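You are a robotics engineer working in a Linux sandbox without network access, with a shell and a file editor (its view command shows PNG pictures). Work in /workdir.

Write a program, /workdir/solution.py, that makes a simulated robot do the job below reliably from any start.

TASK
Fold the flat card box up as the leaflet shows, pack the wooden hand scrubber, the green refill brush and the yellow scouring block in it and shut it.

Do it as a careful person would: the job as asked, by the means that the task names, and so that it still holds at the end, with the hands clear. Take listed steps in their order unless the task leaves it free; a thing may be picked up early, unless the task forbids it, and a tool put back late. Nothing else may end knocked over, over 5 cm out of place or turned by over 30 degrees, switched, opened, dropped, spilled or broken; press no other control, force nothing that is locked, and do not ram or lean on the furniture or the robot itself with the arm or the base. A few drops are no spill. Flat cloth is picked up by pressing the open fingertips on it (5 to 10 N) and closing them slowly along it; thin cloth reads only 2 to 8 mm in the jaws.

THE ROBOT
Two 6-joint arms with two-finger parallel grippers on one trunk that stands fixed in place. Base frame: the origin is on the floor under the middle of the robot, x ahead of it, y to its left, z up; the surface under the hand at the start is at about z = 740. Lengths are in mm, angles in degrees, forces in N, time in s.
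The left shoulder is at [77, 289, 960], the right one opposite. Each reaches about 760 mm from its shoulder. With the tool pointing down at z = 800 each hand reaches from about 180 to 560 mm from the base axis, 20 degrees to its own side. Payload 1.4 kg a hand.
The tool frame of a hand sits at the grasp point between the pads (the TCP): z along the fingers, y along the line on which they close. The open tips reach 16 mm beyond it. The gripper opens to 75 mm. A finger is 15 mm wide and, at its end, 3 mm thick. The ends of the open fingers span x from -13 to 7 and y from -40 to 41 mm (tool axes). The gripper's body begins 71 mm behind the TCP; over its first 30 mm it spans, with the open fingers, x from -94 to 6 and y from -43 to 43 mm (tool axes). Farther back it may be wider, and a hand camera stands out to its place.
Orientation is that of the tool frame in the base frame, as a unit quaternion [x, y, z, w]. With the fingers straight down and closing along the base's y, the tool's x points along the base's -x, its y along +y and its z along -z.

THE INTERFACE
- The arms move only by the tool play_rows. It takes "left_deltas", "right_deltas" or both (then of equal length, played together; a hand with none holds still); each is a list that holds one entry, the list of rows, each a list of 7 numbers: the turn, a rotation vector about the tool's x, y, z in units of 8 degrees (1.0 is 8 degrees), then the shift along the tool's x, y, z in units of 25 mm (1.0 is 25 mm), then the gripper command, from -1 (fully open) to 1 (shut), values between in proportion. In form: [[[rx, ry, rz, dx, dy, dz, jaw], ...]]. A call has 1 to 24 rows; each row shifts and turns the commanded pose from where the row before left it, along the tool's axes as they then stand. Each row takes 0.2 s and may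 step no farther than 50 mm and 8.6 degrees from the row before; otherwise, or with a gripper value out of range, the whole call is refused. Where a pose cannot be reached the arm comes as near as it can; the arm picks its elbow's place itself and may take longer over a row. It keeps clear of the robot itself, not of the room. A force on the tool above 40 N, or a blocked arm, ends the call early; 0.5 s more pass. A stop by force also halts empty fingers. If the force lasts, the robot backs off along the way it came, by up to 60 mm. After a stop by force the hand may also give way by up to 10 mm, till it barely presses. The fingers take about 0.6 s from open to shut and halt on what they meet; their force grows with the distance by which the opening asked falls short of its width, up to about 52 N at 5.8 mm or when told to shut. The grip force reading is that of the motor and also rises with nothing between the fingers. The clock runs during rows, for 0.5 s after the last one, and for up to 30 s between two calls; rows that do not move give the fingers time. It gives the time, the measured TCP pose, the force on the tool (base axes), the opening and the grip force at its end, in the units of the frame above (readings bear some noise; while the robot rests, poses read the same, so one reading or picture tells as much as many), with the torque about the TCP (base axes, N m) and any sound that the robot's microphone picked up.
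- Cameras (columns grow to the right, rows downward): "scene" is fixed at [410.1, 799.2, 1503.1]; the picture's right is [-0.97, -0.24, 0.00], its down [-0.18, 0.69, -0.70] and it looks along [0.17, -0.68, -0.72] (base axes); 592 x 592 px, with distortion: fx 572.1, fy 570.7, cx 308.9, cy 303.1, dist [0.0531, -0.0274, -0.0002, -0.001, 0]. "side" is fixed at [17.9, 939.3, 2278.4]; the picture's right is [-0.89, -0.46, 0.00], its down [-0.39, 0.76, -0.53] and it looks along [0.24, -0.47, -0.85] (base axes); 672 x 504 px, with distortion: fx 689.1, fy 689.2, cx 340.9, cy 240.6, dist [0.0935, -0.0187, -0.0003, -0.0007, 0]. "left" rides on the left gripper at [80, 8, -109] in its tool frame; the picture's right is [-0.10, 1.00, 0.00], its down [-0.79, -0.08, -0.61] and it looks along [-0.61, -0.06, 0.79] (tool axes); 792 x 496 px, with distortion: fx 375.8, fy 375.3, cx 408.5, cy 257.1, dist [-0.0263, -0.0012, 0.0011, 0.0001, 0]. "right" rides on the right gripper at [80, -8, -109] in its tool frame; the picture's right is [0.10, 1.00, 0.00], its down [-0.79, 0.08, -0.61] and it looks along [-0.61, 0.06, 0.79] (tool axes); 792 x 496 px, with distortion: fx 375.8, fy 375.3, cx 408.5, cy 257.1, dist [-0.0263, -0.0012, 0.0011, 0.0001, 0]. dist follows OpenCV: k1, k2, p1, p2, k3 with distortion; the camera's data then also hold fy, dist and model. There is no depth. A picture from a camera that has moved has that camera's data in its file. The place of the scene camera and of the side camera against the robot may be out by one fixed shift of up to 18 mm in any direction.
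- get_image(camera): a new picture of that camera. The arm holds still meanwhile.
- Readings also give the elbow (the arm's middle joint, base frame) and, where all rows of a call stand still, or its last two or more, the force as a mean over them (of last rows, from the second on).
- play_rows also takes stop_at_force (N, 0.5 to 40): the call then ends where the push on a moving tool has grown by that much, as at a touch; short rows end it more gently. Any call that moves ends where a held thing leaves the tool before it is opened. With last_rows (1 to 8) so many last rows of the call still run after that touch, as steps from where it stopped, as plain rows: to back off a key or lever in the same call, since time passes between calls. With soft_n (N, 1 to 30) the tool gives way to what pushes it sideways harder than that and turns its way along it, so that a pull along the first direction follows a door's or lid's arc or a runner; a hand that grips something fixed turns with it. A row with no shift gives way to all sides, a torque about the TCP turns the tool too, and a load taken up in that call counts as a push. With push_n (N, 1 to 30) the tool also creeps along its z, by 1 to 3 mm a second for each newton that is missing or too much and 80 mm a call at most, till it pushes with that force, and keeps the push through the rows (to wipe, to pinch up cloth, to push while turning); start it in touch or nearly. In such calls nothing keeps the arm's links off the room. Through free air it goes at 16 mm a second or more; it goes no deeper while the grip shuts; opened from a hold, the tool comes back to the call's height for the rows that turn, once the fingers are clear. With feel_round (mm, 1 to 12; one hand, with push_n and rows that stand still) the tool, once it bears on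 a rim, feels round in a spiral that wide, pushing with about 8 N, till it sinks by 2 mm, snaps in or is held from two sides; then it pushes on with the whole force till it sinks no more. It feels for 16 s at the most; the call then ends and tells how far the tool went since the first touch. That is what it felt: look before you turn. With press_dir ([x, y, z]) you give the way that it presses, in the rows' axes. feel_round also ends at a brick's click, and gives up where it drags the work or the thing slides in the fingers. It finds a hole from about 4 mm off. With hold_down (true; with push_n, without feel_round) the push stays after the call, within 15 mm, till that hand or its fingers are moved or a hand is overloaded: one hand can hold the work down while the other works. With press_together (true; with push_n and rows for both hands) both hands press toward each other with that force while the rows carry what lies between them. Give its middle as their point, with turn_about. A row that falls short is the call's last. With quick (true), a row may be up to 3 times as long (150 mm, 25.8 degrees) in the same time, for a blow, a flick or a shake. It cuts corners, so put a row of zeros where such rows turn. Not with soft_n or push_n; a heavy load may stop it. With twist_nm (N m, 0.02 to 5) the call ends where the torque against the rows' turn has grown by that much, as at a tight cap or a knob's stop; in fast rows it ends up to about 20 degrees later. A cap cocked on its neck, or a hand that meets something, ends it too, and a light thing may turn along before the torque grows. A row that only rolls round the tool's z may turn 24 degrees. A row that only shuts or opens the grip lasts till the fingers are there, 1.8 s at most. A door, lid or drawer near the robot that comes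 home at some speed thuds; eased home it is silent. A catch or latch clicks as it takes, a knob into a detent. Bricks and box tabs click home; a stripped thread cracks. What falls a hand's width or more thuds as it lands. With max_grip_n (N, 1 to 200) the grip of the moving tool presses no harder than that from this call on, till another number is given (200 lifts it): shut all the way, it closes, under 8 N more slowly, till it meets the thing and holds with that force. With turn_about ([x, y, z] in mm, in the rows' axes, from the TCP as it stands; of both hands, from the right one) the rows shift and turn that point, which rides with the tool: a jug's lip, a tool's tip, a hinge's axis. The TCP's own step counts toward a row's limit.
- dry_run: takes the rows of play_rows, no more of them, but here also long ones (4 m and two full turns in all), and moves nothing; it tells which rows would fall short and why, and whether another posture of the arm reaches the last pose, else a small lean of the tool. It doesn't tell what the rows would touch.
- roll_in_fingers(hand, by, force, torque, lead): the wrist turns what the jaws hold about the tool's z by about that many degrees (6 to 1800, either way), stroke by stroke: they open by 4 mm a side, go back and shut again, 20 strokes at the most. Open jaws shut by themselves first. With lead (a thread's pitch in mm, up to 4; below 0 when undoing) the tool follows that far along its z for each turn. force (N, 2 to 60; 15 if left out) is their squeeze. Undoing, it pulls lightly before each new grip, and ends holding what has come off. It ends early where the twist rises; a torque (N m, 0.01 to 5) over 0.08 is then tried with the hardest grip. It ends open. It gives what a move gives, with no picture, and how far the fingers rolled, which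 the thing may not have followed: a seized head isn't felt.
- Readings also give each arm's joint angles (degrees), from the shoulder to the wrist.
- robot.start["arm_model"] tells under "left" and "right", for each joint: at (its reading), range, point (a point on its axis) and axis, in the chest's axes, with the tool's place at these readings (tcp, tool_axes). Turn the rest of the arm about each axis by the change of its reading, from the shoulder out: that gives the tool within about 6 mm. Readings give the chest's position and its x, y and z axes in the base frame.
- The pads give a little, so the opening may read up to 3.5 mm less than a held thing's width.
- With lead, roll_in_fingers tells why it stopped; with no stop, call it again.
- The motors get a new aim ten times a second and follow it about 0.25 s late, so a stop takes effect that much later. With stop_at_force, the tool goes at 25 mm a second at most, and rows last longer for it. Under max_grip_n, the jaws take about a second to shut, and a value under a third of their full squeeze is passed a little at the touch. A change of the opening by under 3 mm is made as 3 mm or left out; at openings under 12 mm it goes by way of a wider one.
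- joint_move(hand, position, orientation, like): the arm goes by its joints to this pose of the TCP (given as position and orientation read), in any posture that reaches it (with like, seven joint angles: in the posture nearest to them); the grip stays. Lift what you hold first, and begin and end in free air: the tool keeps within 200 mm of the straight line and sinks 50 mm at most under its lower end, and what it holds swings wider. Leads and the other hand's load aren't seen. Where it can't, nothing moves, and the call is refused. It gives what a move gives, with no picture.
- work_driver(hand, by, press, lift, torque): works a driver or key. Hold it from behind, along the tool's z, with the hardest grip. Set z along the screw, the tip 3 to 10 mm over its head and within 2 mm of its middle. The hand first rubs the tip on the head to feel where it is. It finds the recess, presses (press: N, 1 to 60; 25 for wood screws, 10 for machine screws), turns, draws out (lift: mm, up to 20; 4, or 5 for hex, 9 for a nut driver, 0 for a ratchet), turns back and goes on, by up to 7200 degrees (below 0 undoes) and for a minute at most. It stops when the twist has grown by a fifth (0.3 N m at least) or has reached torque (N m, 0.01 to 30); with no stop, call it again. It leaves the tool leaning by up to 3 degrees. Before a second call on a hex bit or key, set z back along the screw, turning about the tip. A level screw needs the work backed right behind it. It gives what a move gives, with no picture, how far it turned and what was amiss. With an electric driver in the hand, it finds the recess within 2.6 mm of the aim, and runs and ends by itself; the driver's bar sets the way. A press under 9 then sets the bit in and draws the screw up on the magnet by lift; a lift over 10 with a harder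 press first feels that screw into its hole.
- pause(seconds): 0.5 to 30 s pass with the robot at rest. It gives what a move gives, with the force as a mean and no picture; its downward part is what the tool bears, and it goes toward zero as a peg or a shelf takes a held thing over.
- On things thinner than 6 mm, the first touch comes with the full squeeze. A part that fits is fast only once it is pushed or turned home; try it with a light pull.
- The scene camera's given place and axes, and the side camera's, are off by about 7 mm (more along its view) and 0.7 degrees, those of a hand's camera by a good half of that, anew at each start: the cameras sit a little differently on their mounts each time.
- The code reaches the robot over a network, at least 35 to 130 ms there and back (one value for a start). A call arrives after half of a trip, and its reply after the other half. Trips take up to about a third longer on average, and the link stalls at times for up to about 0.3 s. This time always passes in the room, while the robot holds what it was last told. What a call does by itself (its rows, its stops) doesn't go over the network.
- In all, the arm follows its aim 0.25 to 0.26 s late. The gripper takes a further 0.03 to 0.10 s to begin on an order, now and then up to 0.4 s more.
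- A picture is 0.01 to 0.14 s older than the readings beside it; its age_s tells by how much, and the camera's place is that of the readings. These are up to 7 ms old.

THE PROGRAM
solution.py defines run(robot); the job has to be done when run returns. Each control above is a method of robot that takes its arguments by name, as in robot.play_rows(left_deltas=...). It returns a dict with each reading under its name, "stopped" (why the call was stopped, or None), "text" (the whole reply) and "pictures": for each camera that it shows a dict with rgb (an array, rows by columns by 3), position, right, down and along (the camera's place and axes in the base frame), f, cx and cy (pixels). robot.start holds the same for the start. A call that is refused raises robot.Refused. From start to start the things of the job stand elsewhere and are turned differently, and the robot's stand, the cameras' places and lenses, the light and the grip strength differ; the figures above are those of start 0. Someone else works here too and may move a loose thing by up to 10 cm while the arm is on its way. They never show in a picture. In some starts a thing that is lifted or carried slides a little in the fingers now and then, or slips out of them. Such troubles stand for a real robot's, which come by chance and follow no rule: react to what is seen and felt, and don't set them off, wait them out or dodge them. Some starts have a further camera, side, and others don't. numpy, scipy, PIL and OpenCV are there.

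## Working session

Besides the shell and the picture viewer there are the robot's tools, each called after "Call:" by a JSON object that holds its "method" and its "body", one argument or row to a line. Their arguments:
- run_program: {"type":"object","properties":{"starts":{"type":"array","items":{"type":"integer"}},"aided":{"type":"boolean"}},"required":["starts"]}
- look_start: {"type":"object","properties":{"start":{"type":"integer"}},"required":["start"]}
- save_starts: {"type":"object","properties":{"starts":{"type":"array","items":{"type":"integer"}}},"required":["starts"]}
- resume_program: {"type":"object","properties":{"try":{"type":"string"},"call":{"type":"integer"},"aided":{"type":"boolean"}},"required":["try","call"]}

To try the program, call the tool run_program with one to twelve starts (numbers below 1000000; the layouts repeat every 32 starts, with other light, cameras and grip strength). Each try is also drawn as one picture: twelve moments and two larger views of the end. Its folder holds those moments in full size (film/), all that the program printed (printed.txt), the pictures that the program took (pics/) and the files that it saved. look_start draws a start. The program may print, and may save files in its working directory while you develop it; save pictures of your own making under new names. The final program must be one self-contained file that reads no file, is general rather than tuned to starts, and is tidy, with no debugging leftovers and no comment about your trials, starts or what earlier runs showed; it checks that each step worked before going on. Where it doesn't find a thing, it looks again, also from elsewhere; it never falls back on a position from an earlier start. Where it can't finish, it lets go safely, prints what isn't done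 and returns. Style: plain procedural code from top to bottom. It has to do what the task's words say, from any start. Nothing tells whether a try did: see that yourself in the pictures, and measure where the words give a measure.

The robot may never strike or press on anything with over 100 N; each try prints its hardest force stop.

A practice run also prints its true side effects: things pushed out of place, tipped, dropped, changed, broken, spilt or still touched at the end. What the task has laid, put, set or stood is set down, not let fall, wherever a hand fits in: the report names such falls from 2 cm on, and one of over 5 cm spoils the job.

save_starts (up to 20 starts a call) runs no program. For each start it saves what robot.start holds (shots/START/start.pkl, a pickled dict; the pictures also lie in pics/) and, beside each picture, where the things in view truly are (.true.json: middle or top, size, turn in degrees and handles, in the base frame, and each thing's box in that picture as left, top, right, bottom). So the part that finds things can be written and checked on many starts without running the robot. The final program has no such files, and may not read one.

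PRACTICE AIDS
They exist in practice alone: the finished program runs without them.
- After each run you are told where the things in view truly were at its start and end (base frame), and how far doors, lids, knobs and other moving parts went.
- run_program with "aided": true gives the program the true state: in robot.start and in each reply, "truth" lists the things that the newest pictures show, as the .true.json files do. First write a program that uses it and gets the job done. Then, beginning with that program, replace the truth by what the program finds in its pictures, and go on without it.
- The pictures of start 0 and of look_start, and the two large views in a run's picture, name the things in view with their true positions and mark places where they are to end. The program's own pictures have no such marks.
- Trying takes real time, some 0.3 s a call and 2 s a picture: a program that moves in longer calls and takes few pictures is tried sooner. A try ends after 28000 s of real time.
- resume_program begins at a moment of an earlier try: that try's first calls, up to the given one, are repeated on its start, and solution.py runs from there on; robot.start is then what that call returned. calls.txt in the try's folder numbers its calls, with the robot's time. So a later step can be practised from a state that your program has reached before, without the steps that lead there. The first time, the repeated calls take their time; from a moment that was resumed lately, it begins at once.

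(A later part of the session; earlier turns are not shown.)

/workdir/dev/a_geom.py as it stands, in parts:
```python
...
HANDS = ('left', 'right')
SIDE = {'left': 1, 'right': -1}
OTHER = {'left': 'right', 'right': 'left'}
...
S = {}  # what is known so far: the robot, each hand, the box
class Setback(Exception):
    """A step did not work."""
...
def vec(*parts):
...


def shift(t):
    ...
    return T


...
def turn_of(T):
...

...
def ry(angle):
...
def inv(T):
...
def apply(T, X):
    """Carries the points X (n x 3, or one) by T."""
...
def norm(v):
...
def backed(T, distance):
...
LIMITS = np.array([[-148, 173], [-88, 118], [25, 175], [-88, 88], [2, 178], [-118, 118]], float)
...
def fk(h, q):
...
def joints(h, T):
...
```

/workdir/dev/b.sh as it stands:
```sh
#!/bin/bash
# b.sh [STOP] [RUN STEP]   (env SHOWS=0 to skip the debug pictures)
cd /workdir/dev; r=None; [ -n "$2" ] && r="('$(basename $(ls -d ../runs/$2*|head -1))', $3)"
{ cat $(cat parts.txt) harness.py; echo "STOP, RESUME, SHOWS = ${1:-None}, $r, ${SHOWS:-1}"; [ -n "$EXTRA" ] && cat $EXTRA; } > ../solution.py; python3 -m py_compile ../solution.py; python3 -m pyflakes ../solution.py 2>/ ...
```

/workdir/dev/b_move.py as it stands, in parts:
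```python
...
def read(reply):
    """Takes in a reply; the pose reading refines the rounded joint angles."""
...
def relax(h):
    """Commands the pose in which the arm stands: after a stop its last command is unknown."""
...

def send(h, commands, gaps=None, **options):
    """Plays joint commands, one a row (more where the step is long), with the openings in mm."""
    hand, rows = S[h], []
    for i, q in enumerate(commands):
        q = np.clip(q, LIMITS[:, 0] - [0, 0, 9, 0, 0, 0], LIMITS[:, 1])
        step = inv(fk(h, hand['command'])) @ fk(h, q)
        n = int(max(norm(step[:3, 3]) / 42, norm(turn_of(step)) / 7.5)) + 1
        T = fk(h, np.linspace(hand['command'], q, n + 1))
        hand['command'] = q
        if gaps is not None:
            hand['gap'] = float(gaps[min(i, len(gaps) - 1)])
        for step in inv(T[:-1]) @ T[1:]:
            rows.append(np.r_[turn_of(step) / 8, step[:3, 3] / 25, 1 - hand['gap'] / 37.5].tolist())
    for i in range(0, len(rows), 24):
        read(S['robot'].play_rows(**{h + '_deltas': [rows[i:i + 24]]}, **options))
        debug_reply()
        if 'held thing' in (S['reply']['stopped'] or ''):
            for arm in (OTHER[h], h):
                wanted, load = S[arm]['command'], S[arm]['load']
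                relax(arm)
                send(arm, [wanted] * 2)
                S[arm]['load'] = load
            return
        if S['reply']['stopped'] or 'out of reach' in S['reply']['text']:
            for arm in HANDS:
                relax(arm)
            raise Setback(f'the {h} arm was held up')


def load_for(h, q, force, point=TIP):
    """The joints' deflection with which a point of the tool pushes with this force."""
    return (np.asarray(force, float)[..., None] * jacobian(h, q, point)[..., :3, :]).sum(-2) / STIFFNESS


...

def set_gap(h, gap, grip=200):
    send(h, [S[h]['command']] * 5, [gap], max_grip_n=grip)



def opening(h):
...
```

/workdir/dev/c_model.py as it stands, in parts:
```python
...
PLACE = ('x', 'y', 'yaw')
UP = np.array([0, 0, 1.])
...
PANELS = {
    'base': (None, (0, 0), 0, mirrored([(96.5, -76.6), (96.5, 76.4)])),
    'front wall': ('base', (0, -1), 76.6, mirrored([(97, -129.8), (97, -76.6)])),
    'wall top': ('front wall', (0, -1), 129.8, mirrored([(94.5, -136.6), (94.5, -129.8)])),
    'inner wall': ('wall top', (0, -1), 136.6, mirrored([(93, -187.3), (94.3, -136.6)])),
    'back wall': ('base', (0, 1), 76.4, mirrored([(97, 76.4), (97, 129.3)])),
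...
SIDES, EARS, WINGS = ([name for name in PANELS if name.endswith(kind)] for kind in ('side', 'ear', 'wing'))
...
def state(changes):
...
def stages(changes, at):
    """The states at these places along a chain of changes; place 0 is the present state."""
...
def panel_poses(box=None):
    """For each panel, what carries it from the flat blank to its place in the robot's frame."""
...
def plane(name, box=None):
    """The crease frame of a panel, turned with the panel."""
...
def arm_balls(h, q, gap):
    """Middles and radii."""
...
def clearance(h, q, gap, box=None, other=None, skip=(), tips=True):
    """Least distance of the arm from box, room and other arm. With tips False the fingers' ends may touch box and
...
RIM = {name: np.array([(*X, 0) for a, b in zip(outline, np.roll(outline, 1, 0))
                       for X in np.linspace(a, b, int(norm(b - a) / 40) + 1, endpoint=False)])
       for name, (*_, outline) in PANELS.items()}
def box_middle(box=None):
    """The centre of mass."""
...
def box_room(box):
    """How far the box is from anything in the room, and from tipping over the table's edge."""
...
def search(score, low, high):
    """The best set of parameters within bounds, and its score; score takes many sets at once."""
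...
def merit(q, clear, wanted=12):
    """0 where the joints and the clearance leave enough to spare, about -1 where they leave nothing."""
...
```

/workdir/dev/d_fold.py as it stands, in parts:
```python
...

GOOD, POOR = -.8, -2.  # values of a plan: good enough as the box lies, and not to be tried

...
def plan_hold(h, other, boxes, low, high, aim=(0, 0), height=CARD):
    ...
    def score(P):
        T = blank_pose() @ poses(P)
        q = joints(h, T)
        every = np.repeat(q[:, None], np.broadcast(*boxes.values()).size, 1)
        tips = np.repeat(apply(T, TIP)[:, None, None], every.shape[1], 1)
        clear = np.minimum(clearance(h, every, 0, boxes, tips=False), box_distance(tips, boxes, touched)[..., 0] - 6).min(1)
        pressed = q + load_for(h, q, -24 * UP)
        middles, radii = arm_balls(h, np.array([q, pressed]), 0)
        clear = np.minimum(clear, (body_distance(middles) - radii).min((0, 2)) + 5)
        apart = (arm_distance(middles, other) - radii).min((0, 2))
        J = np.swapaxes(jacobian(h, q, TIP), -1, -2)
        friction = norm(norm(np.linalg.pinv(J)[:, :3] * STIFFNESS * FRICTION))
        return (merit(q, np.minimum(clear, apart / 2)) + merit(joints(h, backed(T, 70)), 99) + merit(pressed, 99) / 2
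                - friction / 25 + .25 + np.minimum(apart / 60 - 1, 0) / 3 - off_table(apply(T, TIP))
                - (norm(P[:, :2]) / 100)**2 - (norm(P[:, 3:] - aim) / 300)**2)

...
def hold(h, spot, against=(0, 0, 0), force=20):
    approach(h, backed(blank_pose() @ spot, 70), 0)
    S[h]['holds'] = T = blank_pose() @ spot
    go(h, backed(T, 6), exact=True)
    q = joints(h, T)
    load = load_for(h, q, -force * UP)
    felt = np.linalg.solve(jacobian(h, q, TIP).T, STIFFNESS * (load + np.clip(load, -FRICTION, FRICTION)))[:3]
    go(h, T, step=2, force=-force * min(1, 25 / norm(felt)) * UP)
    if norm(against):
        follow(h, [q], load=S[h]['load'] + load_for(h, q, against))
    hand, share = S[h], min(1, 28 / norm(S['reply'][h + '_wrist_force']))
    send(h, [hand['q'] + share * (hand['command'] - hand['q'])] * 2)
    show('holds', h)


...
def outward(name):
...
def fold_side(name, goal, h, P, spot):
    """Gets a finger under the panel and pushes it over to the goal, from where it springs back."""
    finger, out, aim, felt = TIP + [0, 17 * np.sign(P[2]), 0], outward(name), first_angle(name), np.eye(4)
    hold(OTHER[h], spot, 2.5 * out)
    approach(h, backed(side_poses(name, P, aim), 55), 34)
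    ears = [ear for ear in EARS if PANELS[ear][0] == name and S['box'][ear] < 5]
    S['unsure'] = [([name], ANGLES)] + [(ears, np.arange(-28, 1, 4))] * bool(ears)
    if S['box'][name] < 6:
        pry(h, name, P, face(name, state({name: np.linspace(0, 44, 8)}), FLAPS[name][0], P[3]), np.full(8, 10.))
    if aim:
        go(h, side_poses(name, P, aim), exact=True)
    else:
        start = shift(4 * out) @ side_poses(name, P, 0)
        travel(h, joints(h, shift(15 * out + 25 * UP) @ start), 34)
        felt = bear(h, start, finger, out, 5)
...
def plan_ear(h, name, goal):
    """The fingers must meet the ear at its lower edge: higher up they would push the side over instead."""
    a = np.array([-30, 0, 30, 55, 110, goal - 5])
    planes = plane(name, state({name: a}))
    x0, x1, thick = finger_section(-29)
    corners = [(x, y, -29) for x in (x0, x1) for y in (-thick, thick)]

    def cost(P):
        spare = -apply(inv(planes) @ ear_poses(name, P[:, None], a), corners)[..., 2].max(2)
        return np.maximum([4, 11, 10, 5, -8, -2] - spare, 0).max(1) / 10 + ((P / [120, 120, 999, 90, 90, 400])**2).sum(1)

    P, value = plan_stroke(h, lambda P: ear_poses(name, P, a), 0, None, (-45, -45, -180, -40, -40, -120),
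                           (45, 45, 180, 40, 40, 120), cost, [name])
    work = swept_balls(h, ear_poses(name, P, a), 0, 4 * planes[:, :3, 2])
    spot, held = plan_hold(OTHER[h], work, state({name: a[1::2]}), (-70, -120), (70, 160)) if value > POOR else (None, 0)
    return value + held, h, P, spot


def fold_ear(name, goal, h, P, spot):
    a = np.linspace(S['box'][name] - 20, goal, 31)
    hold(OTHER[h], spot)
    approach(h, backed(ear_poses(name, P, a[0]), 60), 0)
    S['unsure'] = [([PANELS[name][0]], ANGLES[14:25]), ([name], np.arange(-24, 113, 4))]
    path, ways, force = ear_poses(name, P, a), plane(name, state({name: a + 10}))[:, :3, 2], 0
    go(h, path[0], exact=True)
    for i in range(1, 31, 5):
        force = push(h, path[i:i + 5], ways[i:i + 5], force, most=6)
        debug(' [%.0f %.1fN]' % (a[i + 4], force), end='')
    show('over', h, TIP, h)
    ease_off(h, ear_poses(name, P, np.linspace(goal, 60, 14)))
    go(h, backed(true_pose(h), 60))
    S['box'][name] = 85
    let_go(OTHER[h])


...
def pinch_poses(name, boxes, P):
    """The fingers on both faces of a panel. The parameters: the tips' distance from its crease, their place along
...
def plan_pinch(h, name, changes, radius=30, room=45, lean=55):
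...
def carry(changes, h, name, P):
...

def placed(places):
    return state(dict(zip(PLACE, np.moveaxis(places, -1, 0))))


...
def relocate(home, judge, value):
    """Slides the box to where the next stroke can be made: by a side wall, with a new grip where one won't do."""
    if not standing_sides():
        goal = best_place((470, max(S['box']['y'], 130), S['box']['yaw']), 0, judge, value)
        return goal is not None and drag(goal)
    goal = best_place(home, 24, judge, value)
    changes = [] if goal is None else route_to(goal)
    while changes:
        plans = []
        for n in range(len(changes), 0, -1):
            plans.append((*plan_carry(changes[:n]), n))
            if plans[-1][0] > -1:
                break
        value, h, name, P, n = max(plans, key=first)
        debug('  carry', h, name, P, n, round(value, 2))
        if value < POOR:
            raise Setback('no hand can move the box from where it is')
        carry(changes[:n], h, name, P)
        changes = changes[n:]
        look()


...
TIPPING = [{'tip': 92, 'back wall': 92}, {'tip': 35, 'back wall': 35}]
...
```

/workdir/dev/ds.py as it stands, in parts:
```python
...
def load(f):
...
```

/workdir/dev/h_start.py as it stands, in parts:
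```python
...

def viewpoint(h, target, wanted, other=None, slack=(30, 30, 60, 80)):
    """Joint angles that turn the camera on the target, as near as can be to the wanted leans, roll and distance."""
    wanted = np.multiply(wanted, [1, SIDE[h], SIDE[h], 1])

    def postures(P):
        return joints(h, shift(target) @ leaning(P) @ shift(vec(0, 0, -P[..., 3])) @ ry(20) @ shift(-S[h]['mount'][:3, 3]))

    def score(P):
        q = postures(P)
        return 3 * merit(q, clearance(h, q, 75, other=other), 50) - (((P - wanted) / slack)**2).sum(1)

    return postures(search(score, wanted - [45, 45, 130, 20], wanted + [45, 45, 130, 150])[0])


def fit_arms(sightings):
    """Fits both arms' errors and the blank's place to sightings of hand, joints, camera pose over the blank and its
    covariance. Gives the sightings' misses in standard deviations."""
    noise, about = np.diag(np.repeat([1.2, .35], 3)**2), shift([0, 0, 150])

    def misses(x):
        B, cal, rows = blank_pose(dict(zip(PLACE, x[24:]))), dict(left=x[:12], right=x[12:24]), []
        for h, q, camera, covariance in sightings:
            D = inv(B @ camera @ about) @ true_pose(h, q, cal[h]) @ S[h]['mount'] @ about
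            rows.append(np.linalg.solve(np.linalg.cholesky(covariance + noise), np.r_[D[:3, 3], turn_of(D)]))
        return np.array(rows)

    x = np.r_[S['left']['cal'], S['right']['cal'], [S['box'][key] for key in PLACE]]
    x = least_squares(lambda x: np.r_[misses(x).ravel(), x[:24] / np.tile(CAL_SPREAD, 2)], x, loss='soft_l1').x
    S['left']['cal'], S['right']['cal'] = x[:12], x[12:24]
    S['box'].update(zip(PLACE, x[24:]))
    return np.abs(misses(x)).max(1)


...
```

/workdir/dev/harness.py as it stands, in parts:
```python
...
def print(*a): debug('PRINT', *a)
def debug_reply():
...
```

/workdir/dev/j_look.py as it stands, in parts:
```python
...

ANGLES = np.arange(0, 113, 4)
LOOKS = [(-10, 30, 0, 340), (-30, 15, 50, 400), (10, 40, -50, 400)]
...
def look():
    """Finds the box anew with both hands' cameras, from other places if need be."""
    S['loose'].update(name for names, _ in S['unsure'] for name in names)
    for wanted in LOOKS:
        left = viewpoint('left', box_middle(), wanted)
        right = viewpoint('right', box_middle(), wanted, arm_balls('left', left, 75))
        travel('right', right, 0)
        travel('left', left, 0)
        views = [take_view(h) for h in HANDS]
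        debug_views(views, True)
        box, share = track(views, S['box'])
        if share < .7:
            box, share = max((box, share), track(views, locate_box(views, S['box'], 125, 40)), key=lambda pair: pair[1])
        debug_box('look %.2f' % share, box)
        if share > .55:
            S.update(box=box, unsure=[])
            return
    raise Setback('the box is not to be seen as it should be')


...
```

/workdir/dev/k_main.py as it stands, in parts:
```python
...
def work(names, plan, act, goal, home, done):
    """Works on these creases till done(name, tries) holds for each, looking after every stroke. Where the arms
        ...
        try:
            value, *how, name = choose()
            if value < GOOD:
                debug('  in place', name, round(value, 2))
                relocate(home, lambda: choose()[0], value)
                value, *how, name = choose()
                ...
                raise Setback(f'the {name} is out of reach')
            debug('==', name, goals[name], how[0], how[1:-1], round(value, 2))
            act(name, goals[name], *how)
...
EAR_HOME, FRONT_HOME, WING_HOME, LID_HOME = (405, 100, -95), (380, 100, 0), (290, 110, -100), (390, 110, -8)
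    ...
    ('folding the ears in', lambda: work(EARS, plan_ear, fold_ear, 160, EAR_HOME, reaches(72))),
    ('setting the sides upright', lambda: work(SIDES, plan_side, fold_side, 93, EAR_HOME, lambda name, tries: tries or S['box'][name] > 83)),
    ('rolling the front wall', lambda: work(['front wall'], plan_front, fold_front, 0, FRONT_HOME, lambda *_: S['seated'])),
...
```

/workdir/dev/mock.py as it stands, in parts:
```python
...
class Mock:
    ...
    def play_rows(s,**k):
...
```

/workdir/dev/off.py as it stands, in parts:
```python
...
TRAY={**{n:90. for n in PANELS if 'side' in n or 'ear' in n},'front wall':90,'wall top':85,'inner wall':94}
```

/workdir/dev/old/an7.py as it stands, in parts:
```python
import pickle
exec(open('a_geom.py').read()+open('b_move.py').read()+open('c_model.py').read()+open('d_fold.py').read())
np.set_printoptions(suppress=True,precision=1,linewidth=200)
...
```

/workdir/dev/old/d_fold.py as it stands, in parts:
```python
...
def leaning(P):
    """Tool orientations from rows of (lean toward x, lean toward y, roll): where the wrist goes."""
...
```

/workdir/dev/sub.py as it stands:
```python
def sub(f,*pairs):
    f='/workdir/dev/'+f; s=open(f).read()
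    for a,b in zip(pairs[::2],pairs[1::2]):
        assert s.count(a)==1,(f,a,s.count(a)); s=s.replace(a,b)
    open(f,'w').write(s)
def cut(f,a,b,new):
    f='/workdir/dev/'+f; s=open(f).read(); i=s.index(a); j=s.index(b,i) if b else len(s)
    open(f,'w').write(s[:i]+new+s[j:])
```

```bash
cd /workdir/dev; cat > /tmp/e.py <<'E'
import sys; sys.path.insert(0,'/workdir/dev')
from sub import *
cut('h_start.py','def viewpoint(','def fit_arms','''def viewpoint(h, points, wanted, other=None):
    """Joint angles that show the camera these points, as near as can be to the wanted leans, roll and distance."""
    points = np.reshape(points, (-1, 3))
    wanted = np.r_[np.multiply(wanted, [1, SIDE[h], SIDE[h], 1]), 20]

    def poses(P):
        return shift(points.mean(0)) @ leaning(P) @ shift(vec(0, 0, -P[..., 3])) @ ry(P[..., 4]) @ shift(-S[h]['mount'][:3, 3])

    def score(P):
        q, X = joints(h, poses(P)), apply(inv(poses(P) @ S[h]['mount']), points)
        across, down = np.abs(X[..., 0] / X[..., 2]), X[..., 1] / X[..., 2]
        beside_fingers = across - .1 - .7 * down
        shown = np.clip(np.min([.98 - across, down + .64, .28 - down, beside_fingers], 0) / .05, -1, 1).mean(1)
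        return (3 * merit(q, clearance(h, q, 75, other=other), 50) + 10 * shown
                - (((P - wanted) / (30, 30, 60, 80, 10))**2).sum(1))

    return joints(h, poses(search(score, wanted - [45, 45, 130, 20, 12], wanted + [45, 45, 130, 150, 12])[0]))


''')
sub('j_look.py','''    for wanted in LOOKS:
        left = viewpoint('left', box_middle(), wanted)
        right = viewpoint('right', box_middle(), wanted, arm_balls('left', left, 75))
''','''    shown = [(S['box'], S['loose'] | {'base'})]
    shown += [(state(dict.fromkeys(names, angle)), names) for names, angles in S['unsure'] for angle in angles[[0, -1]]]
    points = np.vstack([apply(T, RIM[name]) for box, names in shown for name, T in panel_poses(box).items() if name in names])
    for wanted in LOOKS:
        left = viewpoint('left', points, wanted)
        right = viewpoint('right', points, wanted, arm_balls('left', left, 75))
''')
sub('d_fold.py','''    planes = plane(name, state({name: a}))
    x0, x1''','''    planes = plane(name, state({name: a, PANELS[name][0]: 88}))
    x0, x1''',
'''        pressed = q + load_for(h, q, -24 * UP)
''','''        pressed = q + load_for(h, q, -24 * UP)
        strain = np.maximum(np.abs(pressed - q).max(1) / 14 - 1, 0)
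''','''                - friction / 25 + .25 +''','''                - friction / 25 + .25 - strain +''',
'''force=-force * min(1, 25 / norm(felt)) * UP)''','''force=-force * min(1, 25 / norm(felt), 14 / np.abs(load).max()) * UP)''')
E
python3 /tmp/e.py; cat > t8.py <<'E'
exec(open('/workdir/dev/off.py').read())
for ck in ('054_start8/ck_1','054_start12/ck_1','054_start1/ck_1'):
  S.update(pickle.load(open('/workdir/runs/%s.pkl'%ck,'rb')))
  if '8/' in ck:
    S['box'].update(x=405,y=120,yaw=-95); print(joints('left',pinch_poses('right side',S['box'],np.array([30,.3,.1,-.4]))))
  S['box'].update({'left side':74,'right side':74})
  print(ck)
  for place in ((405,100,-95),(440,100,-95),(470,100,-95),(440,150,-95),(440,50,-95),(405,150,-95),(440,100,-80),(440,150,-80),(440,100,-110),(440,150,-110)):
    S['box'].update(zip(PLACE,place))
    print(place,'room %.0f'%box_room(S['box']),np.array([max(plan_ear(h,name,160)[0] for h in HANDS) for name in EARS]).round(2).tolist())
print(EARS)
E
time OPENBLAS_NUM_THREADS=1 python3 t8.py; python3 - <<'E'
import pickle
s=pickle.load(open('/workdir/shots/0/start.pkl','rb')); print([j['range'] for j in s['arm_model']['left']['joints']] if 'joints' in s['arm_model']['left'] else s['arm_model']['left'])
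E
```

```text
[40.  59.6 59.3 62.  97.7 34.9]
054_start8/ck_1
(405, 100, -95) room 5 [-0.79, -0.41, -1.02, -1.09]
(440, 100, -95) room 2 [-0.75, -0.4, -0.47, -1.28]
(470, 100, -95) room 0 [-0.71, -0.79, -2.31, -2.0]
(440, 150, -95) room 0 [-0.9, -0.54, -0.44, -1.93]
(440, 50, -95) room 0 [-0.79, -0.51, -2.09, -1.91]
(405, 150, -95) room 0 [-0.66, -0.37, -0.57, -1.38]
(440, 100, -80) room 0 [-1.01, -0.37, -2.03, -1.79]
(440, 150, -80) room 0 [-1.12, -0.42, -1.25, -2.64]
(440, 100, -110) room 0 [-0.68, -0.91, -0.57, -1.62]
(440, 150, -110) room 0 [-0.83, -1.04, -0.51, -1.37]
054_start12/ck_1
(405, 100, -95) room 69 [-0.75, -0.37, -0.61, -0.88]
(440, 100, -95) room 66 [-0.77, -0.55, -0.47, -1.28]
(470, 100, -95) room 36 [-0.73, -0.98, -0.53, -1.6]
(440, 150, -95) room 70 [-0.76, -0.66, -0.45, -1.81]
(440, 50, -95) room 62 [-0.8, -0.88, -0.51, -0.71]
(405, 150, -95) room 69 [-0.64, -0.4, -0.6, -1.34]
(440, 100, -80) room 65 [-0.97, -0.36, -0.57, -1.67]
(440, 150, -80) room 64 [-0.75, -0.46, -0.56, -2.05]
(440, 100, -110) room 65 [-0.64, -1.33, -0.55, -0.79]
(440, 150, -110) room 65 [-0.75, -1.37, -0.55, -1.39]
054_start1/ck_1
(405, 100, -95) room 69 [-0.73, -0.33, -0.58, -0.91]
(440, 100, -95) room 40 [-0.7, -0.67, -0.63, -1.28]
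(470, 100, -95) room 10 [-0.77, -0.77, -0.54, -1.67]
(440, 150, -95) room 50 [-0.76, -0.6, -0.47, -1.98]
(440, 50, -95) room 35 [-0.65, -0.7, -0.59, -0.82]
(405, 150, -95) room 65 [-0.67, -0.37, -0.54, -1.24]
(440, 100, -80) room 60 [-1.36, -0.37, -0.59, -1.86]
(440, 150, -80) room 59 [-0.82, -0.42, -0.55, -2.26]
(440, 100, -110) room 43 [-0.56, -1.14, -0.48, -0.99]
(440, 150, -110) room 56 [-0.7, -1.2, -0.65, -1.46]
['left front ear', 'left back ear', 'right front ear', 'right back ear']
{'at': [33.87, 20.76, 0.0, 86.0, 72.95, 90.49, 33.53], 'range': [[-148.0, 173.0], [-88.0, 118.0], [0.0, 0.0], [2.0, 175.0], [-88.0, 88.0], [2.0, 178.0], [-118.0, 118.0]], 'point': [[60.0, 300.0, -40.9], [76.6, 288.8, 0.0], [76.6, 288.8, 0.0], [154.3, 236.7, 246.9], [363.5, 96.3, 233.7], [396.6, 74.1, 159.9], [364.1, 96.3, 124.4]], 'axis': [[0.0, 0.0, -1.0], [0.5572, 0.8303, 0.0], [0.0, 0.0, 0.0], [0.5572, 0.8303, 0.0], [0.5572, 0.8303, 0.0], [0.8303, -0.5572, 0.0052], [-0.009, -0.0042, 1.0]], 'slides': [False, False, False, False, False, False, False], 'tcp': [321.3, 97.1, -7.0], 'tool_axes': [[-0.9999, 0.0058, -0.009], [0.0058, 1.0, 0.0042], [0.009, 0.0042, -1.0]]}
real	4m3.678s
user	2m39.994s
sys	1m21.887s
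```

```bash
cd /workdir; grep -n joint_move runs/054_start8/calls.txt | head; n=$(grep joint_move runs/054_start8/calls.txt | sed -n 3p | cut -d' ' -f1); sed -n "$((n-24)),$((n+3))p" runs/054_start8/calls.txt | tr '\n' ';'; cd dev; cat > t8.py <<'E'
exec(open('/workdir/dev/ds.py').read())
V,now,d=load('/workdir/runs/054_start8/v010.pkl')
print(S['left']['q'],S['left']['command'],S['box']['yaw'],S['box']['right side'])
for t in np.linspace(0,1,5):
    b=state(dict(x=466+t*(405-466),y=292+t*(120-292),yaw=-149+t*54))
    print(joints('left',pinch_poses('right side',b,np.array([30,.3,.1,-.4]))),joints('left',backed(pinch_poses('right side',b,np.array([30,.3,.1,-.4])),55)))
E
python3 t8.py
```

```text
49:49 129.4 s joint_move
50:50 130.2 s joint_move
171:171 336.6 s joint_move
172:172 337.4 s joint_move
147 307.6 s play_rows;148 307.6 s get_image;149 309.5 s play_rows;150 310.5 s play_rows;151 311.4 s play_rows;152 312.4 s play_rows;153 313.3 s play_rows;154 315.1 s play_rows;155 316.6 s play_rows;156 317.6 s play_rows;157 319.2 s play_rows;158 320.1 s play_rows;159 321.7 s play_rows;160 322.6 s play_rows;161 324.2 s play_rows;162 325.2 s play_rows;163 326.7 s play_rows;164 327.7 s play_rows;165 329.2 s play_rows;166 330.2 s play_rows;167 332.4 s play_rows;168 333.3 s play_rows;169 334.5 s play_rows;170 335.9 s play_rows;171 336.6 s joint_move;172 337.4 s joint_move;173 338.6 s play_rows;174 340.5 s play_rows;[ 18.2  22.2 110.3  41.7  94.2 -41. ] [ 18.5  20.9 110.8  41.3  94.8 -41.6] -148.5932791046806 86.57169611737264
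[ 18.   29.2 114.2  30.9  94.  -41.4] [ 18.4  22.1 110.1  42.1  94.  -41. ]
[ 25.8  34.5 105.2  35.7  94.6 -20.1] [ 26.3  28.3 100.8  46.3  94.6 -19.6]
[31.5 41.  93.7 41.8 94.8 -0.9] [32.  35.7 88.9 51.9 94.8 -0.4]
[35.5 48.2 80.5 48.8 94.6 16.7] [35.9 44.  74.9 58.7 94.6 17.1]
[38.4 56.1 65.8 56.6 94.1 33.1] [38.7 53.1 58.5 66.8 94.1 33.4]
```

```bash
cd /workdir/dev; cat > /tmp/e.py <<'E'
import sys; sys.path.insert(0,'/workdir/dev')
from sub import *
cut('b_move.py','def send(','def load_for','''def send(h, commands, gaps=None, insist=True, **options):
    """Plays joint commands, one a row (more where the step is long), with the openings in mm."""
    hand, rows, path = S[h], [], [S[h]['command']]
    for i, q in enumerate(commands):
        q = np.clip(q, LIMITS[:, 0] - [0, 0, 9, 0, 0, 0], LIMITS[:, 1])
        step = inv(fk(h, path[-1])) @ fk(h, q)
        n = int(max(norm(step[:3, 3]) / 42, norm(turn_of(step)) / 7.5)) + 1
        path += list(np.linspace(path[-1], q, n + 1)[1:])
        if gaps is not None:
            hand['gap'] = float(gaps[min(i, len(gaps) - 1)])
        T = fk(h, path[-n - 1:])
        for step in inv(T[:-1]) @ T[1:]:
            rows.append(np.r_[turn_of(step) / 8, step[:3, 3] / 25, 1 - hand['gap'] / 37.5].tolist())
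    for i in range(0, len(rows), 24):
        hand['command'] = path[min(i + 24, len(rows))]
        read(S['robot'].play_rows(**{h + '_deltas': [rows[i:i + 24]]}, **options))
        debug_reply()
        stopped, text = S['reply']['stopped'], S['reply']['text']
        if stopped or 'out of reach' in text:
            harmless = insist and ('held thing' in stopped if stopped else 'from this posture' in text)
            for arm in (OTHER[h], h):
                wanted, load = S[arm]['command'], S[arm]['load']
                relax(arm)
                if harmless:
                    send(arm, [wanted] * 2, insist=False)
                    S[arm]['load'] = load
            if not harmless:
                raise Setback(f'the {h} arm was held up')


''')
sub('b_move.py','''grip=200):
    send(h, [S[h]['command']] * 5, [gap], max_grip_n=grip)


''','''grip=200):
    send(h, [S[h]['command']] * 5, [gap], max_grip_n=grip)

''')
sub('d_fold.py','GOOD, POOR = -.8, -2.','GOOD, POOR = -1., -2.',
'''def placed(places):''','''def plan_upright(h, name, goal):
    return plan_pinch(h, name, [{name: goal}])


def set_upright(name, goal, *how):
    """Folding its ears leaves a side leaning outward."""
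    S['unsure'] = [([name], ANGLES[14:25])]
    carry([{name: goal}], *how)


def placed(places):''',
"if plans[-1][0] > -1:","if plans[-1][0] > GOOD:")
sub('k_main.py',"work(SIDES, plan_side, fold_side, 93, EAR_HOME,","work(SIDES, plan_upright, set_upright, 93, EAR_HOME,")
sub('j_look.py',"ANGLES = np.arange(0, 113, 4)","ANGLES = np.arange(0, 113, 4)")
sub('d_fold.py',"[(ears, np.arange(-28, 1, 4))]","[(ears, np.arange(-36, 1, 4))]","np.arange(-24, 113, 4)","np.arange(-32, 113, 4)")
E
python3 /tmp/e.py; cat mock.py; ./b.sh; mkdir -p /tmp/mock; cd /tmp/mock
```

```text
import sys,pickle,os,numpy as np
from scipy.spatial.transform import Rotation as Rot
class Mock:
    class Refused(Exception): pass
    def __init__(s,n,g):
        s.g=g; s.start=pickle.load(open(f'/workdir/shots/{n}/start.pkl','rb')); s.r=dict(s.start); s.n=0; s.rows=0
        from vlib import truth
        s.T=list(truth(n).values()); s.start['truth']=s.T; s.c={}
        for h in g['HANDS']:
            s.c[h]=g['shift'](s.r[h+'_position']); s.c[h][:3,:3]=Rot.from_quat(s.r[h+'_orientation']).as_matrix()
        s.q={h:g['ik'](h,s.c[h]) for h in s.c}
    def play_rows(s,**k):
        g=s.g; s.r=dict(s.r); s.n+=1; s.r['stopped']=None
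        for h in s.c:
            for row in k.get(h+'_deltas',[[]])[0]:
                row=np.array(row); s.rows+=1; assert np.linalg.norm(row[3:6])<=2 and np.linalg.norm(row[:3])*8<=8.6 and abs(row[6])<=1
                s.c[h]=s.c[h]@g['shift'](row[3:6]*25)@g['turn'](row[:3]*8); q=g['ik'](h,s.c[h])
                if g['margin'](q)<0.01: print('MOCK: limit',h,q.round())
                s.q[h]=np.clip(s.q[h],q-g['FRICTION'],q+g['FRICTION']); s.r[h+'_finger_gap']=(1-row[6])*37.5
            T=g['fk'](h,s.q[h])
            s.r[h+'_position']=list(T[:3,3]);s.r[h+'_orientation']=list(Rot.from_matrix(T[:3,:3]).as_quat());s.r[h+'_joint angles']=list(np.insert(s.q[h],2,0))
        return s.r
    def mock_sync(s,S):
        for h in s.c: s.c[h]=s.g['fk'](h,S[h]['command']); s.q[h]=S[h]['q']
        s.start=s.play_rows()
    def joint_move(s,**k): return s.r
    def pause(s,seconds): return s.r
    def get_image(s,camera): return dict(pictures=s.start['pictures'],truth=s.T)
if __name__=='__main__':
    os.makedirs('/tmp/mock',exist_ok=True); os.chdir('/tmp/mock'); os.system('rm -f s*.png'); g={}; exec(open('/workdir/solution.py').read(),g); m=Mock(int(sys.argv[1]),g); g['run'](m); print('calls',m.n,'rows',m.rows)
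```

```bash
cd /workdir/dev; cat > mock2.py <<'E'
# mock2.py RUN STEP : kinematic dry test of the steps after a checkpoint, every stroke assumed to work
import sys,os,time
sys.path.insert(0,'/workdir/dev')
from mock import Mock
os.makedirs('/tmp/mock',exist_ok=True); os.chdir('/tmp/mock')
g={}; exec(open('/workdir/solution.py').read(),g); S=g['S']
g['RESUME']=(sys.argv[1],int(sys.argv[2])); g['SHOWS']=0; g['STOP']=None
g['show']=lambda *a,**k:None; g['checkpoint']=lambda n:print('CHECK',n,'cpu %.0f'%time.process_time(),'rows',m.rows)
dbg=g['debug']; g['debug']=lambda *a,**k:None if k else dbg(*a)
m=Mock(int(sys.argv[1].split('start')[1]),g)
held=[0]
pr=m.play_rows
def play(**k):
    r=pr(**k)
    for h in g['HANDS']:
        if h+'_deltas' in k: r[h+'_finger_gap']=max(r[h+'_finger_gap'],held[0])
    return r
m.play_rows=play
def wrap(name,gap=0,after=None):
    f=g[name]
    def w(*a,**k):
        held[0]=gap(*a) if callable(gap) else gap
        try: r=f(*a,**k)
        finally: held[0]=0
        if after: after(*a)
        return r
    g[name]=w
def look():
    S['loose'].update(n for names,_ in S['unsure'] for n in names); S['unsure']=[]
    for h in g['HANDS']: g['park'](h)
g['look']=look
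g['approach']=lambda h,T,gap:g['travel'](h,g['joints'](h,T),gap)
g['find_item']=lambda *a:[]; g['spot_item']=lambda *a:(0,None); g['take_view']=lambda h:None
wrap('lead',2); wrap('pack',lambda name,*a:g['ITEMS'][name][0])
wrap('fold_side',0,lambda name,*a:S['box'].update({name:88}))
wrap('fold_ear',0,lambda name,*a:S['box'].update({name:89,g['PANELS'][name][0]:74}))
wrap('seat_tabs',9,lambda *a:(S['box'].update(g['SEATED']),S.update(seated=True)))
g['run'](m)
E
cd /workdir/dev; for a in "054_start1 2" "054_start8 1"; do OPENBLAS_NUM_THREADS=1 timeout 560 python3 mock2.py $a > /tmp/m_${a// /_}.txt 2>&1 & done; wait; cut -c1-200 /tmp/m_054_start1_2.txt; cut -c1-200 /tmp/m_054_start8_1.txt
```

```text
== left side 93 left ['left side'] -0.0
== right side 93 right ['right side'] -0.0
CHECK 3 cpu 1 rows 165
  in place front wall -7.22
  place [380 100   0] -0.26
  route [407.1  97.5 -78.4] [380 100   0] [ 0.5 -1.  -0.7] [52. 50. 54. 68. 68. 68. 70. 73. 75. 80. 84. 83.]
  carry left right side [30.  18.   3.2 -0.3] 4 -0.02
== front wall 0 right [array([ 8. , -0.1, -0.2,  0.2])] -0.26
CHECK 4 cpu 8 rows 701
== back wall 0 left ['right side'] -0.61
MOCK: limit left [ 25.  62.  37.  88. 106. -40.]
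MOCK: limit left [ 29.  66.  33.  88. 107. -43.]
MOCK: limit left [ 33.  70.  29.  88. 108. -46.]
MOCK: limit left [ 36.  73.  26.  88. 108. -48.]
MOCK: limit left [ 38.  76.  23.  88. 109. -50.]
MOCK: limit left [ 38.  76.  23.  88. 109. -50.]
MOCK: limit left [ 38.  76.  23.  88. 109. -50.]
CHECK 5 cpu 9 rows 847
  in place right lid wing -4.04
  place [ 290  110 -100] -0.48
  route [380. 100.   0.] [ 290  110 -100] [ 0.5 -1.  -0.7] [73. 62. 53. 46. 41. 39. 39. 41. 44. 45. 39. 26.]
  carry left left side [30.  -1.  16.6  1. ] 4 -0.02
== left lid wing 160 left [array([   8.2,   -1.1,    0.4, -211.8,   37.9])] -0.48
MOCK: limit left [ -9.  67.  29.  88.  60. -12.]
MOCK: limit left [ -7.  72.  24.  88.  58. -13.]
MOCK: limit left [ -6.  76.  20.  88.  57. -14.]
MOCK: limit left [ -4.  80.  16.  88.  55. -15.]
MOCK: limit left [ -3.  83.  16.  88.  53. -15.]
MOCK: limit left [ -2.  86.  16.  88.  52. -16.]
MOCK: limit left [ -2.  86.  16.  88.  52. -16.]
MOCK: limit left [ -2.  86.  16.  88.  52. -16.]
TRAVEL tight left -10.299642618057618
MOCK: limit left [ -1.  82.  20.  85.  56. -13.]
MOCK: limit left [  1.  79.  24.  82.  60. -11.]
== right lid wing 160 right [array([  8.1,   0. ,  -1. , 212.2,  38.1])] -0.41
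CHECK 6 cpu 20 rows 1571
  in place base -2.96
  place [390 110  -8] -0.48
  route [ 290.  110. -100.] [390 110  -8] [ 0.5 -1.  -0.7] [39. 47. 49. 47. 47. 47. 50. 54. 60. 69. 75. 80.]
  carry left left side [30.   1.  16.6  0.5] 4 -0.02
== base 0 left ['left side'] -0.48
CHECK 7 cpu 36 rows 1788
== lid flap 0 left [array([18. , -0.2, 27. ,  0.4])] -0.57
CHECK 8 cpu 39 rows 2062
== pack yellow scouring block right [-10.   -0.2  65.6  13.3] -0.02
  glance at yellow scouring block 0 0 0
== pack green refill brush right [-22.8   0.6  71.4  52.9] -0.08
  glance at green refill brush 0 0 0
== pack wooden hand scrubber right [-15.    1.5   7.2  59.4] -0.04
  glance at wooden hand scrubber 0 0 0
CHECK 9 cpu 42 rows 2410
== lid 0 left [array([-5.4,  0.1,  0.1]), array([  0. ,   0.1,   0.1, -29.8])] -0.48
CHECK 10 cpu 45 rows 2768
== left front ear 160 left [array([  2.7,  37.2, 130.3, -35. , -22. , -80.6])] -0.84
== left back ear 160 left [array([  1.8,  30.1,  61.9,   0.9,  -9.8, -82.6])] -0.38
== right front ear 160 right [array([  8.7, -45. , 138.5, -20.4,  -0.3,  -7. ])] -0.59
  in place right back ear -1.32
  place [405 120 -95] -1.12
  place [ 405  120 -111] -1.79
  place [385 120 -79] -1.49
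  place [ 385  160 -103] -1.1
  place [365 120 -95] -0.98
  route [412.6 124.9 -95.1] [365 120 -95] [-2.7  1.3 -6.3] [18. 25. 34. 32. 30. 30. 25. 25. 25. 25. 25. 21.]
  carry right right side [30.  -0.2 -0.1 -0.5] 2 -0.0
== right back ear 160 right [array([ -0.4, -33.8, -20.1,  -4.1,  -1.6,  82.2])] -0.98
CHECK 2 cpu 28 rows 1052
== left side 93 left ['left side'] -0.0
== right side 93 left ['right side'] -0.01
CHECK 3 cpu 29 rows 1186
  in place front wall -8.4
  place [380 200   0] -3.73
  place [380 200 -16] -2.54
  place [340 200   0] -0.84
  route [365. 120. -95.] [340 200   0] [-10.1  56.   10.1] [45. 38. 49. 39. 32. 29. 28. 18. 18. 20. 21. 15.]
  carry left right side [30.  -0.2 -0.1 -0.5] 4 -0.0
== front wall 0 right [array([ 8. , 11.7, -0.6, -9.9])] -0.84
CHECK 4 cpu 37 rows 1747
== back wall 0 left ['right side'] -0.55
CHECK 5 cpu 38 rows 1888
  in place right lid wing -4.52
  place [290 130 -92] -0.53
  route [340. 200.   0.] [290 130 -92] [ 1.8  1.3 -1.8] [37. 29. 24. 20. 18. 19. 20. 23. 28. 33. 40. 30.]
  carry left left side [30.   0.3 10.4  0.1] 4 -0.01
== left lid wing 160 left [array([   8. ,   -0.1,    0.5, -212.6,   37.9])] -0.53
== right lid wing 160 right [array([ 10.5,  10.2,  -0.4, 203.1,  36.7])] -0.75
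CHECK 6 cpu 47 rows 2606
  in place base -3.63
  place [390 110  -8] -0.46
  route [290. 130. -92.] [390 110  -8] [ 0.5 -1.  -0.7] [36. 40. 39. 41. 42. 44. 48. 53. 60. 69. 79. 90.]
  carry left left side [30.   0.3 10.4  0.1] 4 -0.01
== base 0 left ['left side'] -0.46
CHECK 7 cpu 64 rows 2813
== lid flap 0 left [array([18. , -1.8, 24.5,  1. ])] -0.64
CHECK 8 cpu 67 rows 3085
== pack yellow scouring block left [  -0.    -0.1  105.4 -101.4] -0.0
  glance at yellow scouring block 0 0 0
== pack green refill brush left [ -18.6    0.7 -112.1   20.8] -0.06
  glance at green refill brush 0 0 0
== pack wooden hand scrubber right [-17.    1.7 -45.4 -80.9] -0.05
  glance at wooden hand scrubber 0 0 0
CHECK 9 cpu 70 rows 3432
== lid 0 left [array([-2.3,  0.9, -0. ]), array([  0. ,   0.1,   0.1, -29.8])] -0.46
CHECK 10 cpu 74 rows 3793
```

```bash
cd /workdir/dev; cat > t8.py <<'E'
exec(open('/workdir/dev/off.py').read())
S.update(pickle.load(open('/workdir/runs/054_start1/ck_2.pkl','rb')))
S['box'].update(TRAY,x=380,y=100,yaw=0)
for h in HANDS:
  for name in SIDES:
    v,h,name,P=plan_pinch(h,name,TIPPING); print(v,h,name,P)
    T=pinch_poses(name,stages(TIPPING,[0,.5,1,2]),P); print(joints(h,T),joints(h,backed(T[-1],55)))
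E
python3 t8.py
```

```text
-1.5059013925085498 left left side [ 30.  -14.6  25.7  -0.3]
[[  54.    46.3   96.1   58.7  104.9  -32.9]
 [  29.3    6.   135.9   27.7   72.4  -58.8]
 [ -14.1   26.7  135.6   46.6   27.5 -121.8]
 [  37.8   12.9  128.7   32.5   82.7  -51.5]] [ 36.4   5.  123.4  45.8  82.6 -53. ]
-1.6230524032284683 left right side [ 30.    4.3 -17.3  -0.2]
[[ 26.7  55.1  66.8  65.8 105.5 118.1]
 [  3.7  42.5  91.6  43.6  61.5  94.6]
 [-12.8  75.   66.2  77.8  20.   49.4]
 [  9.5  41.6  89.5  45.7  72.6 100.2]] [ 7.2 36.6 85.1 55.8 72.5 97.9]
-22.314873662974055 right left side [ 30.  -45.   55.   -0.1]
[[  50.4   50.2  125.9  -44.3   58.3  154.5]
 [  61.    49.4   77.4   44.8   85.4  151.2]
 [  69.    86.  -118.3  246.8  102.3  162.8]
 [  58.4   42.6   95.5   24.2   79.5  149.9]] [ 57.   33.7  97.2  31.5  79.1 148.5]
-59.67965278301444 right right side [ 30.   45.  -55.    0.6]
[[  33.    66.9   77.7   -2.9   46.4  138.4]
 [  44.1   82.7  -27.6  118.1   83.4  134.4]
 [  54.4   86.3 -206.8  331.4  110.3  150.2]
 [  41.2   84.3   10.5   71.2   74.9  132.8]] [ 39.7  74.6  21.   70.8  74.5 131.3]
```

```bash
cd /workdir/dev; sed -i "s/debug('==', name, goals\[name\], how\[0\], how\[1:-1\], round(value, 2))/debug('==', name, goals[name], *[a for a in how if np.size(a) < 9], round(value, 2))/" k_main.py; cat > t8.py <<'E'
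exec(open('/workdir/dev/off.py').read())
S.update(pickle.load(open('/workdir/runs/054_start1/ck_2.pkl','rb')))
S['box'].update(TRAY,x=380,y=100,yaw=0)
for sd in (90,93):
  S['box'].update(dict.fromkeys(SIDES,sd))
  for name in SIDES:
    v,h,name,P=plan_pinch('left',name,TIPPING); print(v,h,name,P)
    T=pinch_poses(name,stages(TIPPING,[0,.5,1,2]),P); print(joints(h,T),joints(h,backed(T[-1],55)))
S['box'].update(dict.fromkeys(SIDES,90))
for y in (60,100,140,180):
  for x in (340,380,420):
    o=''
    for yaw in (-40,-30,-20,-10,0,10,20):
        S['box'].update(x=x,y=y,yaw=yaw)
        o+=' %5.1f/%4.1f'%tuple(plan_pinch('left',name,TIPPING)[0] for name in SIDES)
    print(x,y,o)
E
OPENBLAS_NUM_THREADS=1 python3 t8.py
```

```text
-1.5059013925085498 left left side [ 30.  -14.6  25.7  -0.3]
[[  54.    46.3   96.1   58.7  104.9  -32.9]
 [  29.3    6.   135.9   27.7   72.4  -58.8]
 [ -14.1   26.7  135.6   46.6   27.5 -121.8]
 [  37.8   12.9  128.7   32.5   82.7  -51.5]] [ 36.4   5.  123.4  45.8  82.6 -53. ]
-1.6230524032284683 left right side [ 30.    4.3 -17.3  -0.2]
[[ 26.7  55.1  66.8  65.8 105.5 118.1]
 [  3.7  42.5  91.6  43.6  61.5  94.6]
 [-12.8  75.   66.2  77.8  20.   49.4]
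 [  9.5  41.6  89.5  45.7  72.6 100.2]] [ 7.2 36.6 85.1 55.8 72.5 97.9]
-2.0566652588277154 left left side [ 30.  -14.1  24.7  -0.3]
[[  52.7   46.8   94.5   60.1  102.6  -35.3]
 [  27.8    7.9  133.6   30.5   70.   -62.3]
 [ -13.9   30.1  131.7   52.9   28.2 -128.1]
 [  36.3   14.3  126.7   34.9   80.2  -54.6]] [ 34.4   7.1 121.   48.1  80.1 -56.5]
-0.6124462815459237 left right side [ 30.   12.1 -20.9   0.8]
[[  36.1   70.8   44.    75.3  108.6  -51.3]
 [  15.4   37.6   90.4   41.9   66.8  -70.6]
 [  -9.    52.5   86.    58.6   19.9 -107.9]
 [  21.5   41.4   84.2   46.3   78.1  -66. ]] [ 20.   36.1  80.4  55.7  77.9 -67.5]
340 60   -2.6/-5.1  -4.2/-1.4  -4.6/-1.1  -3.2/-1.5  -0.8/-1.1  -3.9/-0.8  -7.3/-0.5
380 60   -0.2/-6.6  -0.4/-6.8  -1.7/-2.8  -1.9/-1.3  -0.0/-2.1  -0.0/-3.0  -5.9/-2.5
420 60   -0.3/-11.2  -0.4/-10.3  -1.1/-8.9  -1.7/-5.1  -0.0/-2.5  -0.0/-2.7  -1.1/-4.2
340 100   -1.9/-4.6  -3.6/-1.1  -4.6/-0.9  -3.6/-1.1  -2.1/-0.9  -3.3/-0.2  -5.5/-0.2
380 100   -0.2/-4.9  -0.3/-5.4  -1.1/-1.6  -2.3/-1.2  -1.5/-1.6  -0.0/-1.5  -3.9/-1.1
420 100   -0.4/-8.2  -0.2/-7.8  -0.6/-7.7  -2.0/-4.2  -1.1/-1.6  -0.0/-2.3  -0.3/-3.4
340 140   -1.5/-4.0  -2.5/-1.1  -3.5/-0.7  -3.7/-0.9  -2.2/-1.5  -3.2/-0.6  -4.7/-0.0
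380 140   -0.2/-4.7  -0.2/-5.0  -0.4/-1.4  -1.9/-1.0  -2.1/-1.2  -1.2/-0.9  -2.9/-0.3
420 140   -0.8/-7.8  -0.2/-5.4  -0.3/-6.4  -1.3/-2.9  -2.4/-1.4  -0.4/-1.8  -0.0/-2.7
340 180   -1.4/-4.4  -1.3/-1.2  -3.9/-0.7  -2.6/-0.7  -3.1/-1.9  -3.1/-1.6  -4.7/-0.4
380 180   -0.3/-4.9  -0.2/-4.6  -1.2/-1.6  -2.1/-0.9  -2.7/-1.6  -2.1/-1.4  -3.1/-0.4
420 180   -1.3/-7.8  -0.3/-5.3  -0.5/-5.4  -2.0/-2.4  -2.1/-1.5  -2.1/-2.3  -0.0/-2.0
```

```bash
cd /workdir/dev; grep -n "backed(" *.py | grep -v '^t[0-9]\|maps' | cut -c1-170
```

```text
a_geom.py:117:def backed(T, distance):
d_fold.py:15:                + merit(joints(h, backed(T[:, [0, -1]], 50)), 99).min(1) / 2)
d_fold.py:51:        return (merit(q, np.minimum(clear, apart / 2)) + merit(joints(h, backed(T, 70)), 99) + merit(pressed, 99) / 2
d_fold.py:60:    approach(h, backed(blank_pose() @ spot, 70), 0)
d_fold.py:62:    go(h, backed(T, 6), exact=True)
d_fold.py:77:    go(h, backed(T, 70))
d_fold.py:176:    approach(h, backed(side_poses(name, P, aim), 55), 34)
d_fold.py:199:    go(h, backed(true_pose(h), 50))
d_fold.py:236:    approach(h, backed(ear_poses(name, P, a[0]), 60), 0)
d_fold.py:245:    go(h, backed(true_pose(h), 60))
d_fold.py:295:    approach(h, backed(roll_poses(P, 0), 70), 0)
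d_fold.py:301:    go(h, backed(start, 50), gap=0)
d_fold.py:335:    go(h, backed(true_pose(h), 65))
d_fold.py:357:    approach(h, backed(pinch_poses(name, S['box'], P), 55), 40)
d_fold.py:373:    go(h, backed(true_pose(h), 55))
d_fold.py:453:    approach(h, backed(poses(P)[0], 70), 75)
d_fold.py:455:    go(h, backed(path[0], 5), exact=True)
d_fold.py:464:    go(h, backed(true_pose(h), 70))
e_pack.py:44:    travel(h, joints(h, backed(shift(25 * UP) @ start, 25)), 0)
e_pack.py:72:    travel(h, joints(h, backed(item_poses(name, S[name], P)[0], 50)), 75)
f_shut.py:48:    travel(g, joints(g, backed(start, 50)), 0)
f_shut.py:49:    go(g, backed(start, 5), exact=True)
f_shut.py:68:    approach(h, backed(behind @ astride_poses(P, 0), 40), ASTRIDE)
f_shut.py:80:    go(h, backed(true_pose(h), 50))
k_main.py:14:                go(h, backed(true_pose(h), 60))
```

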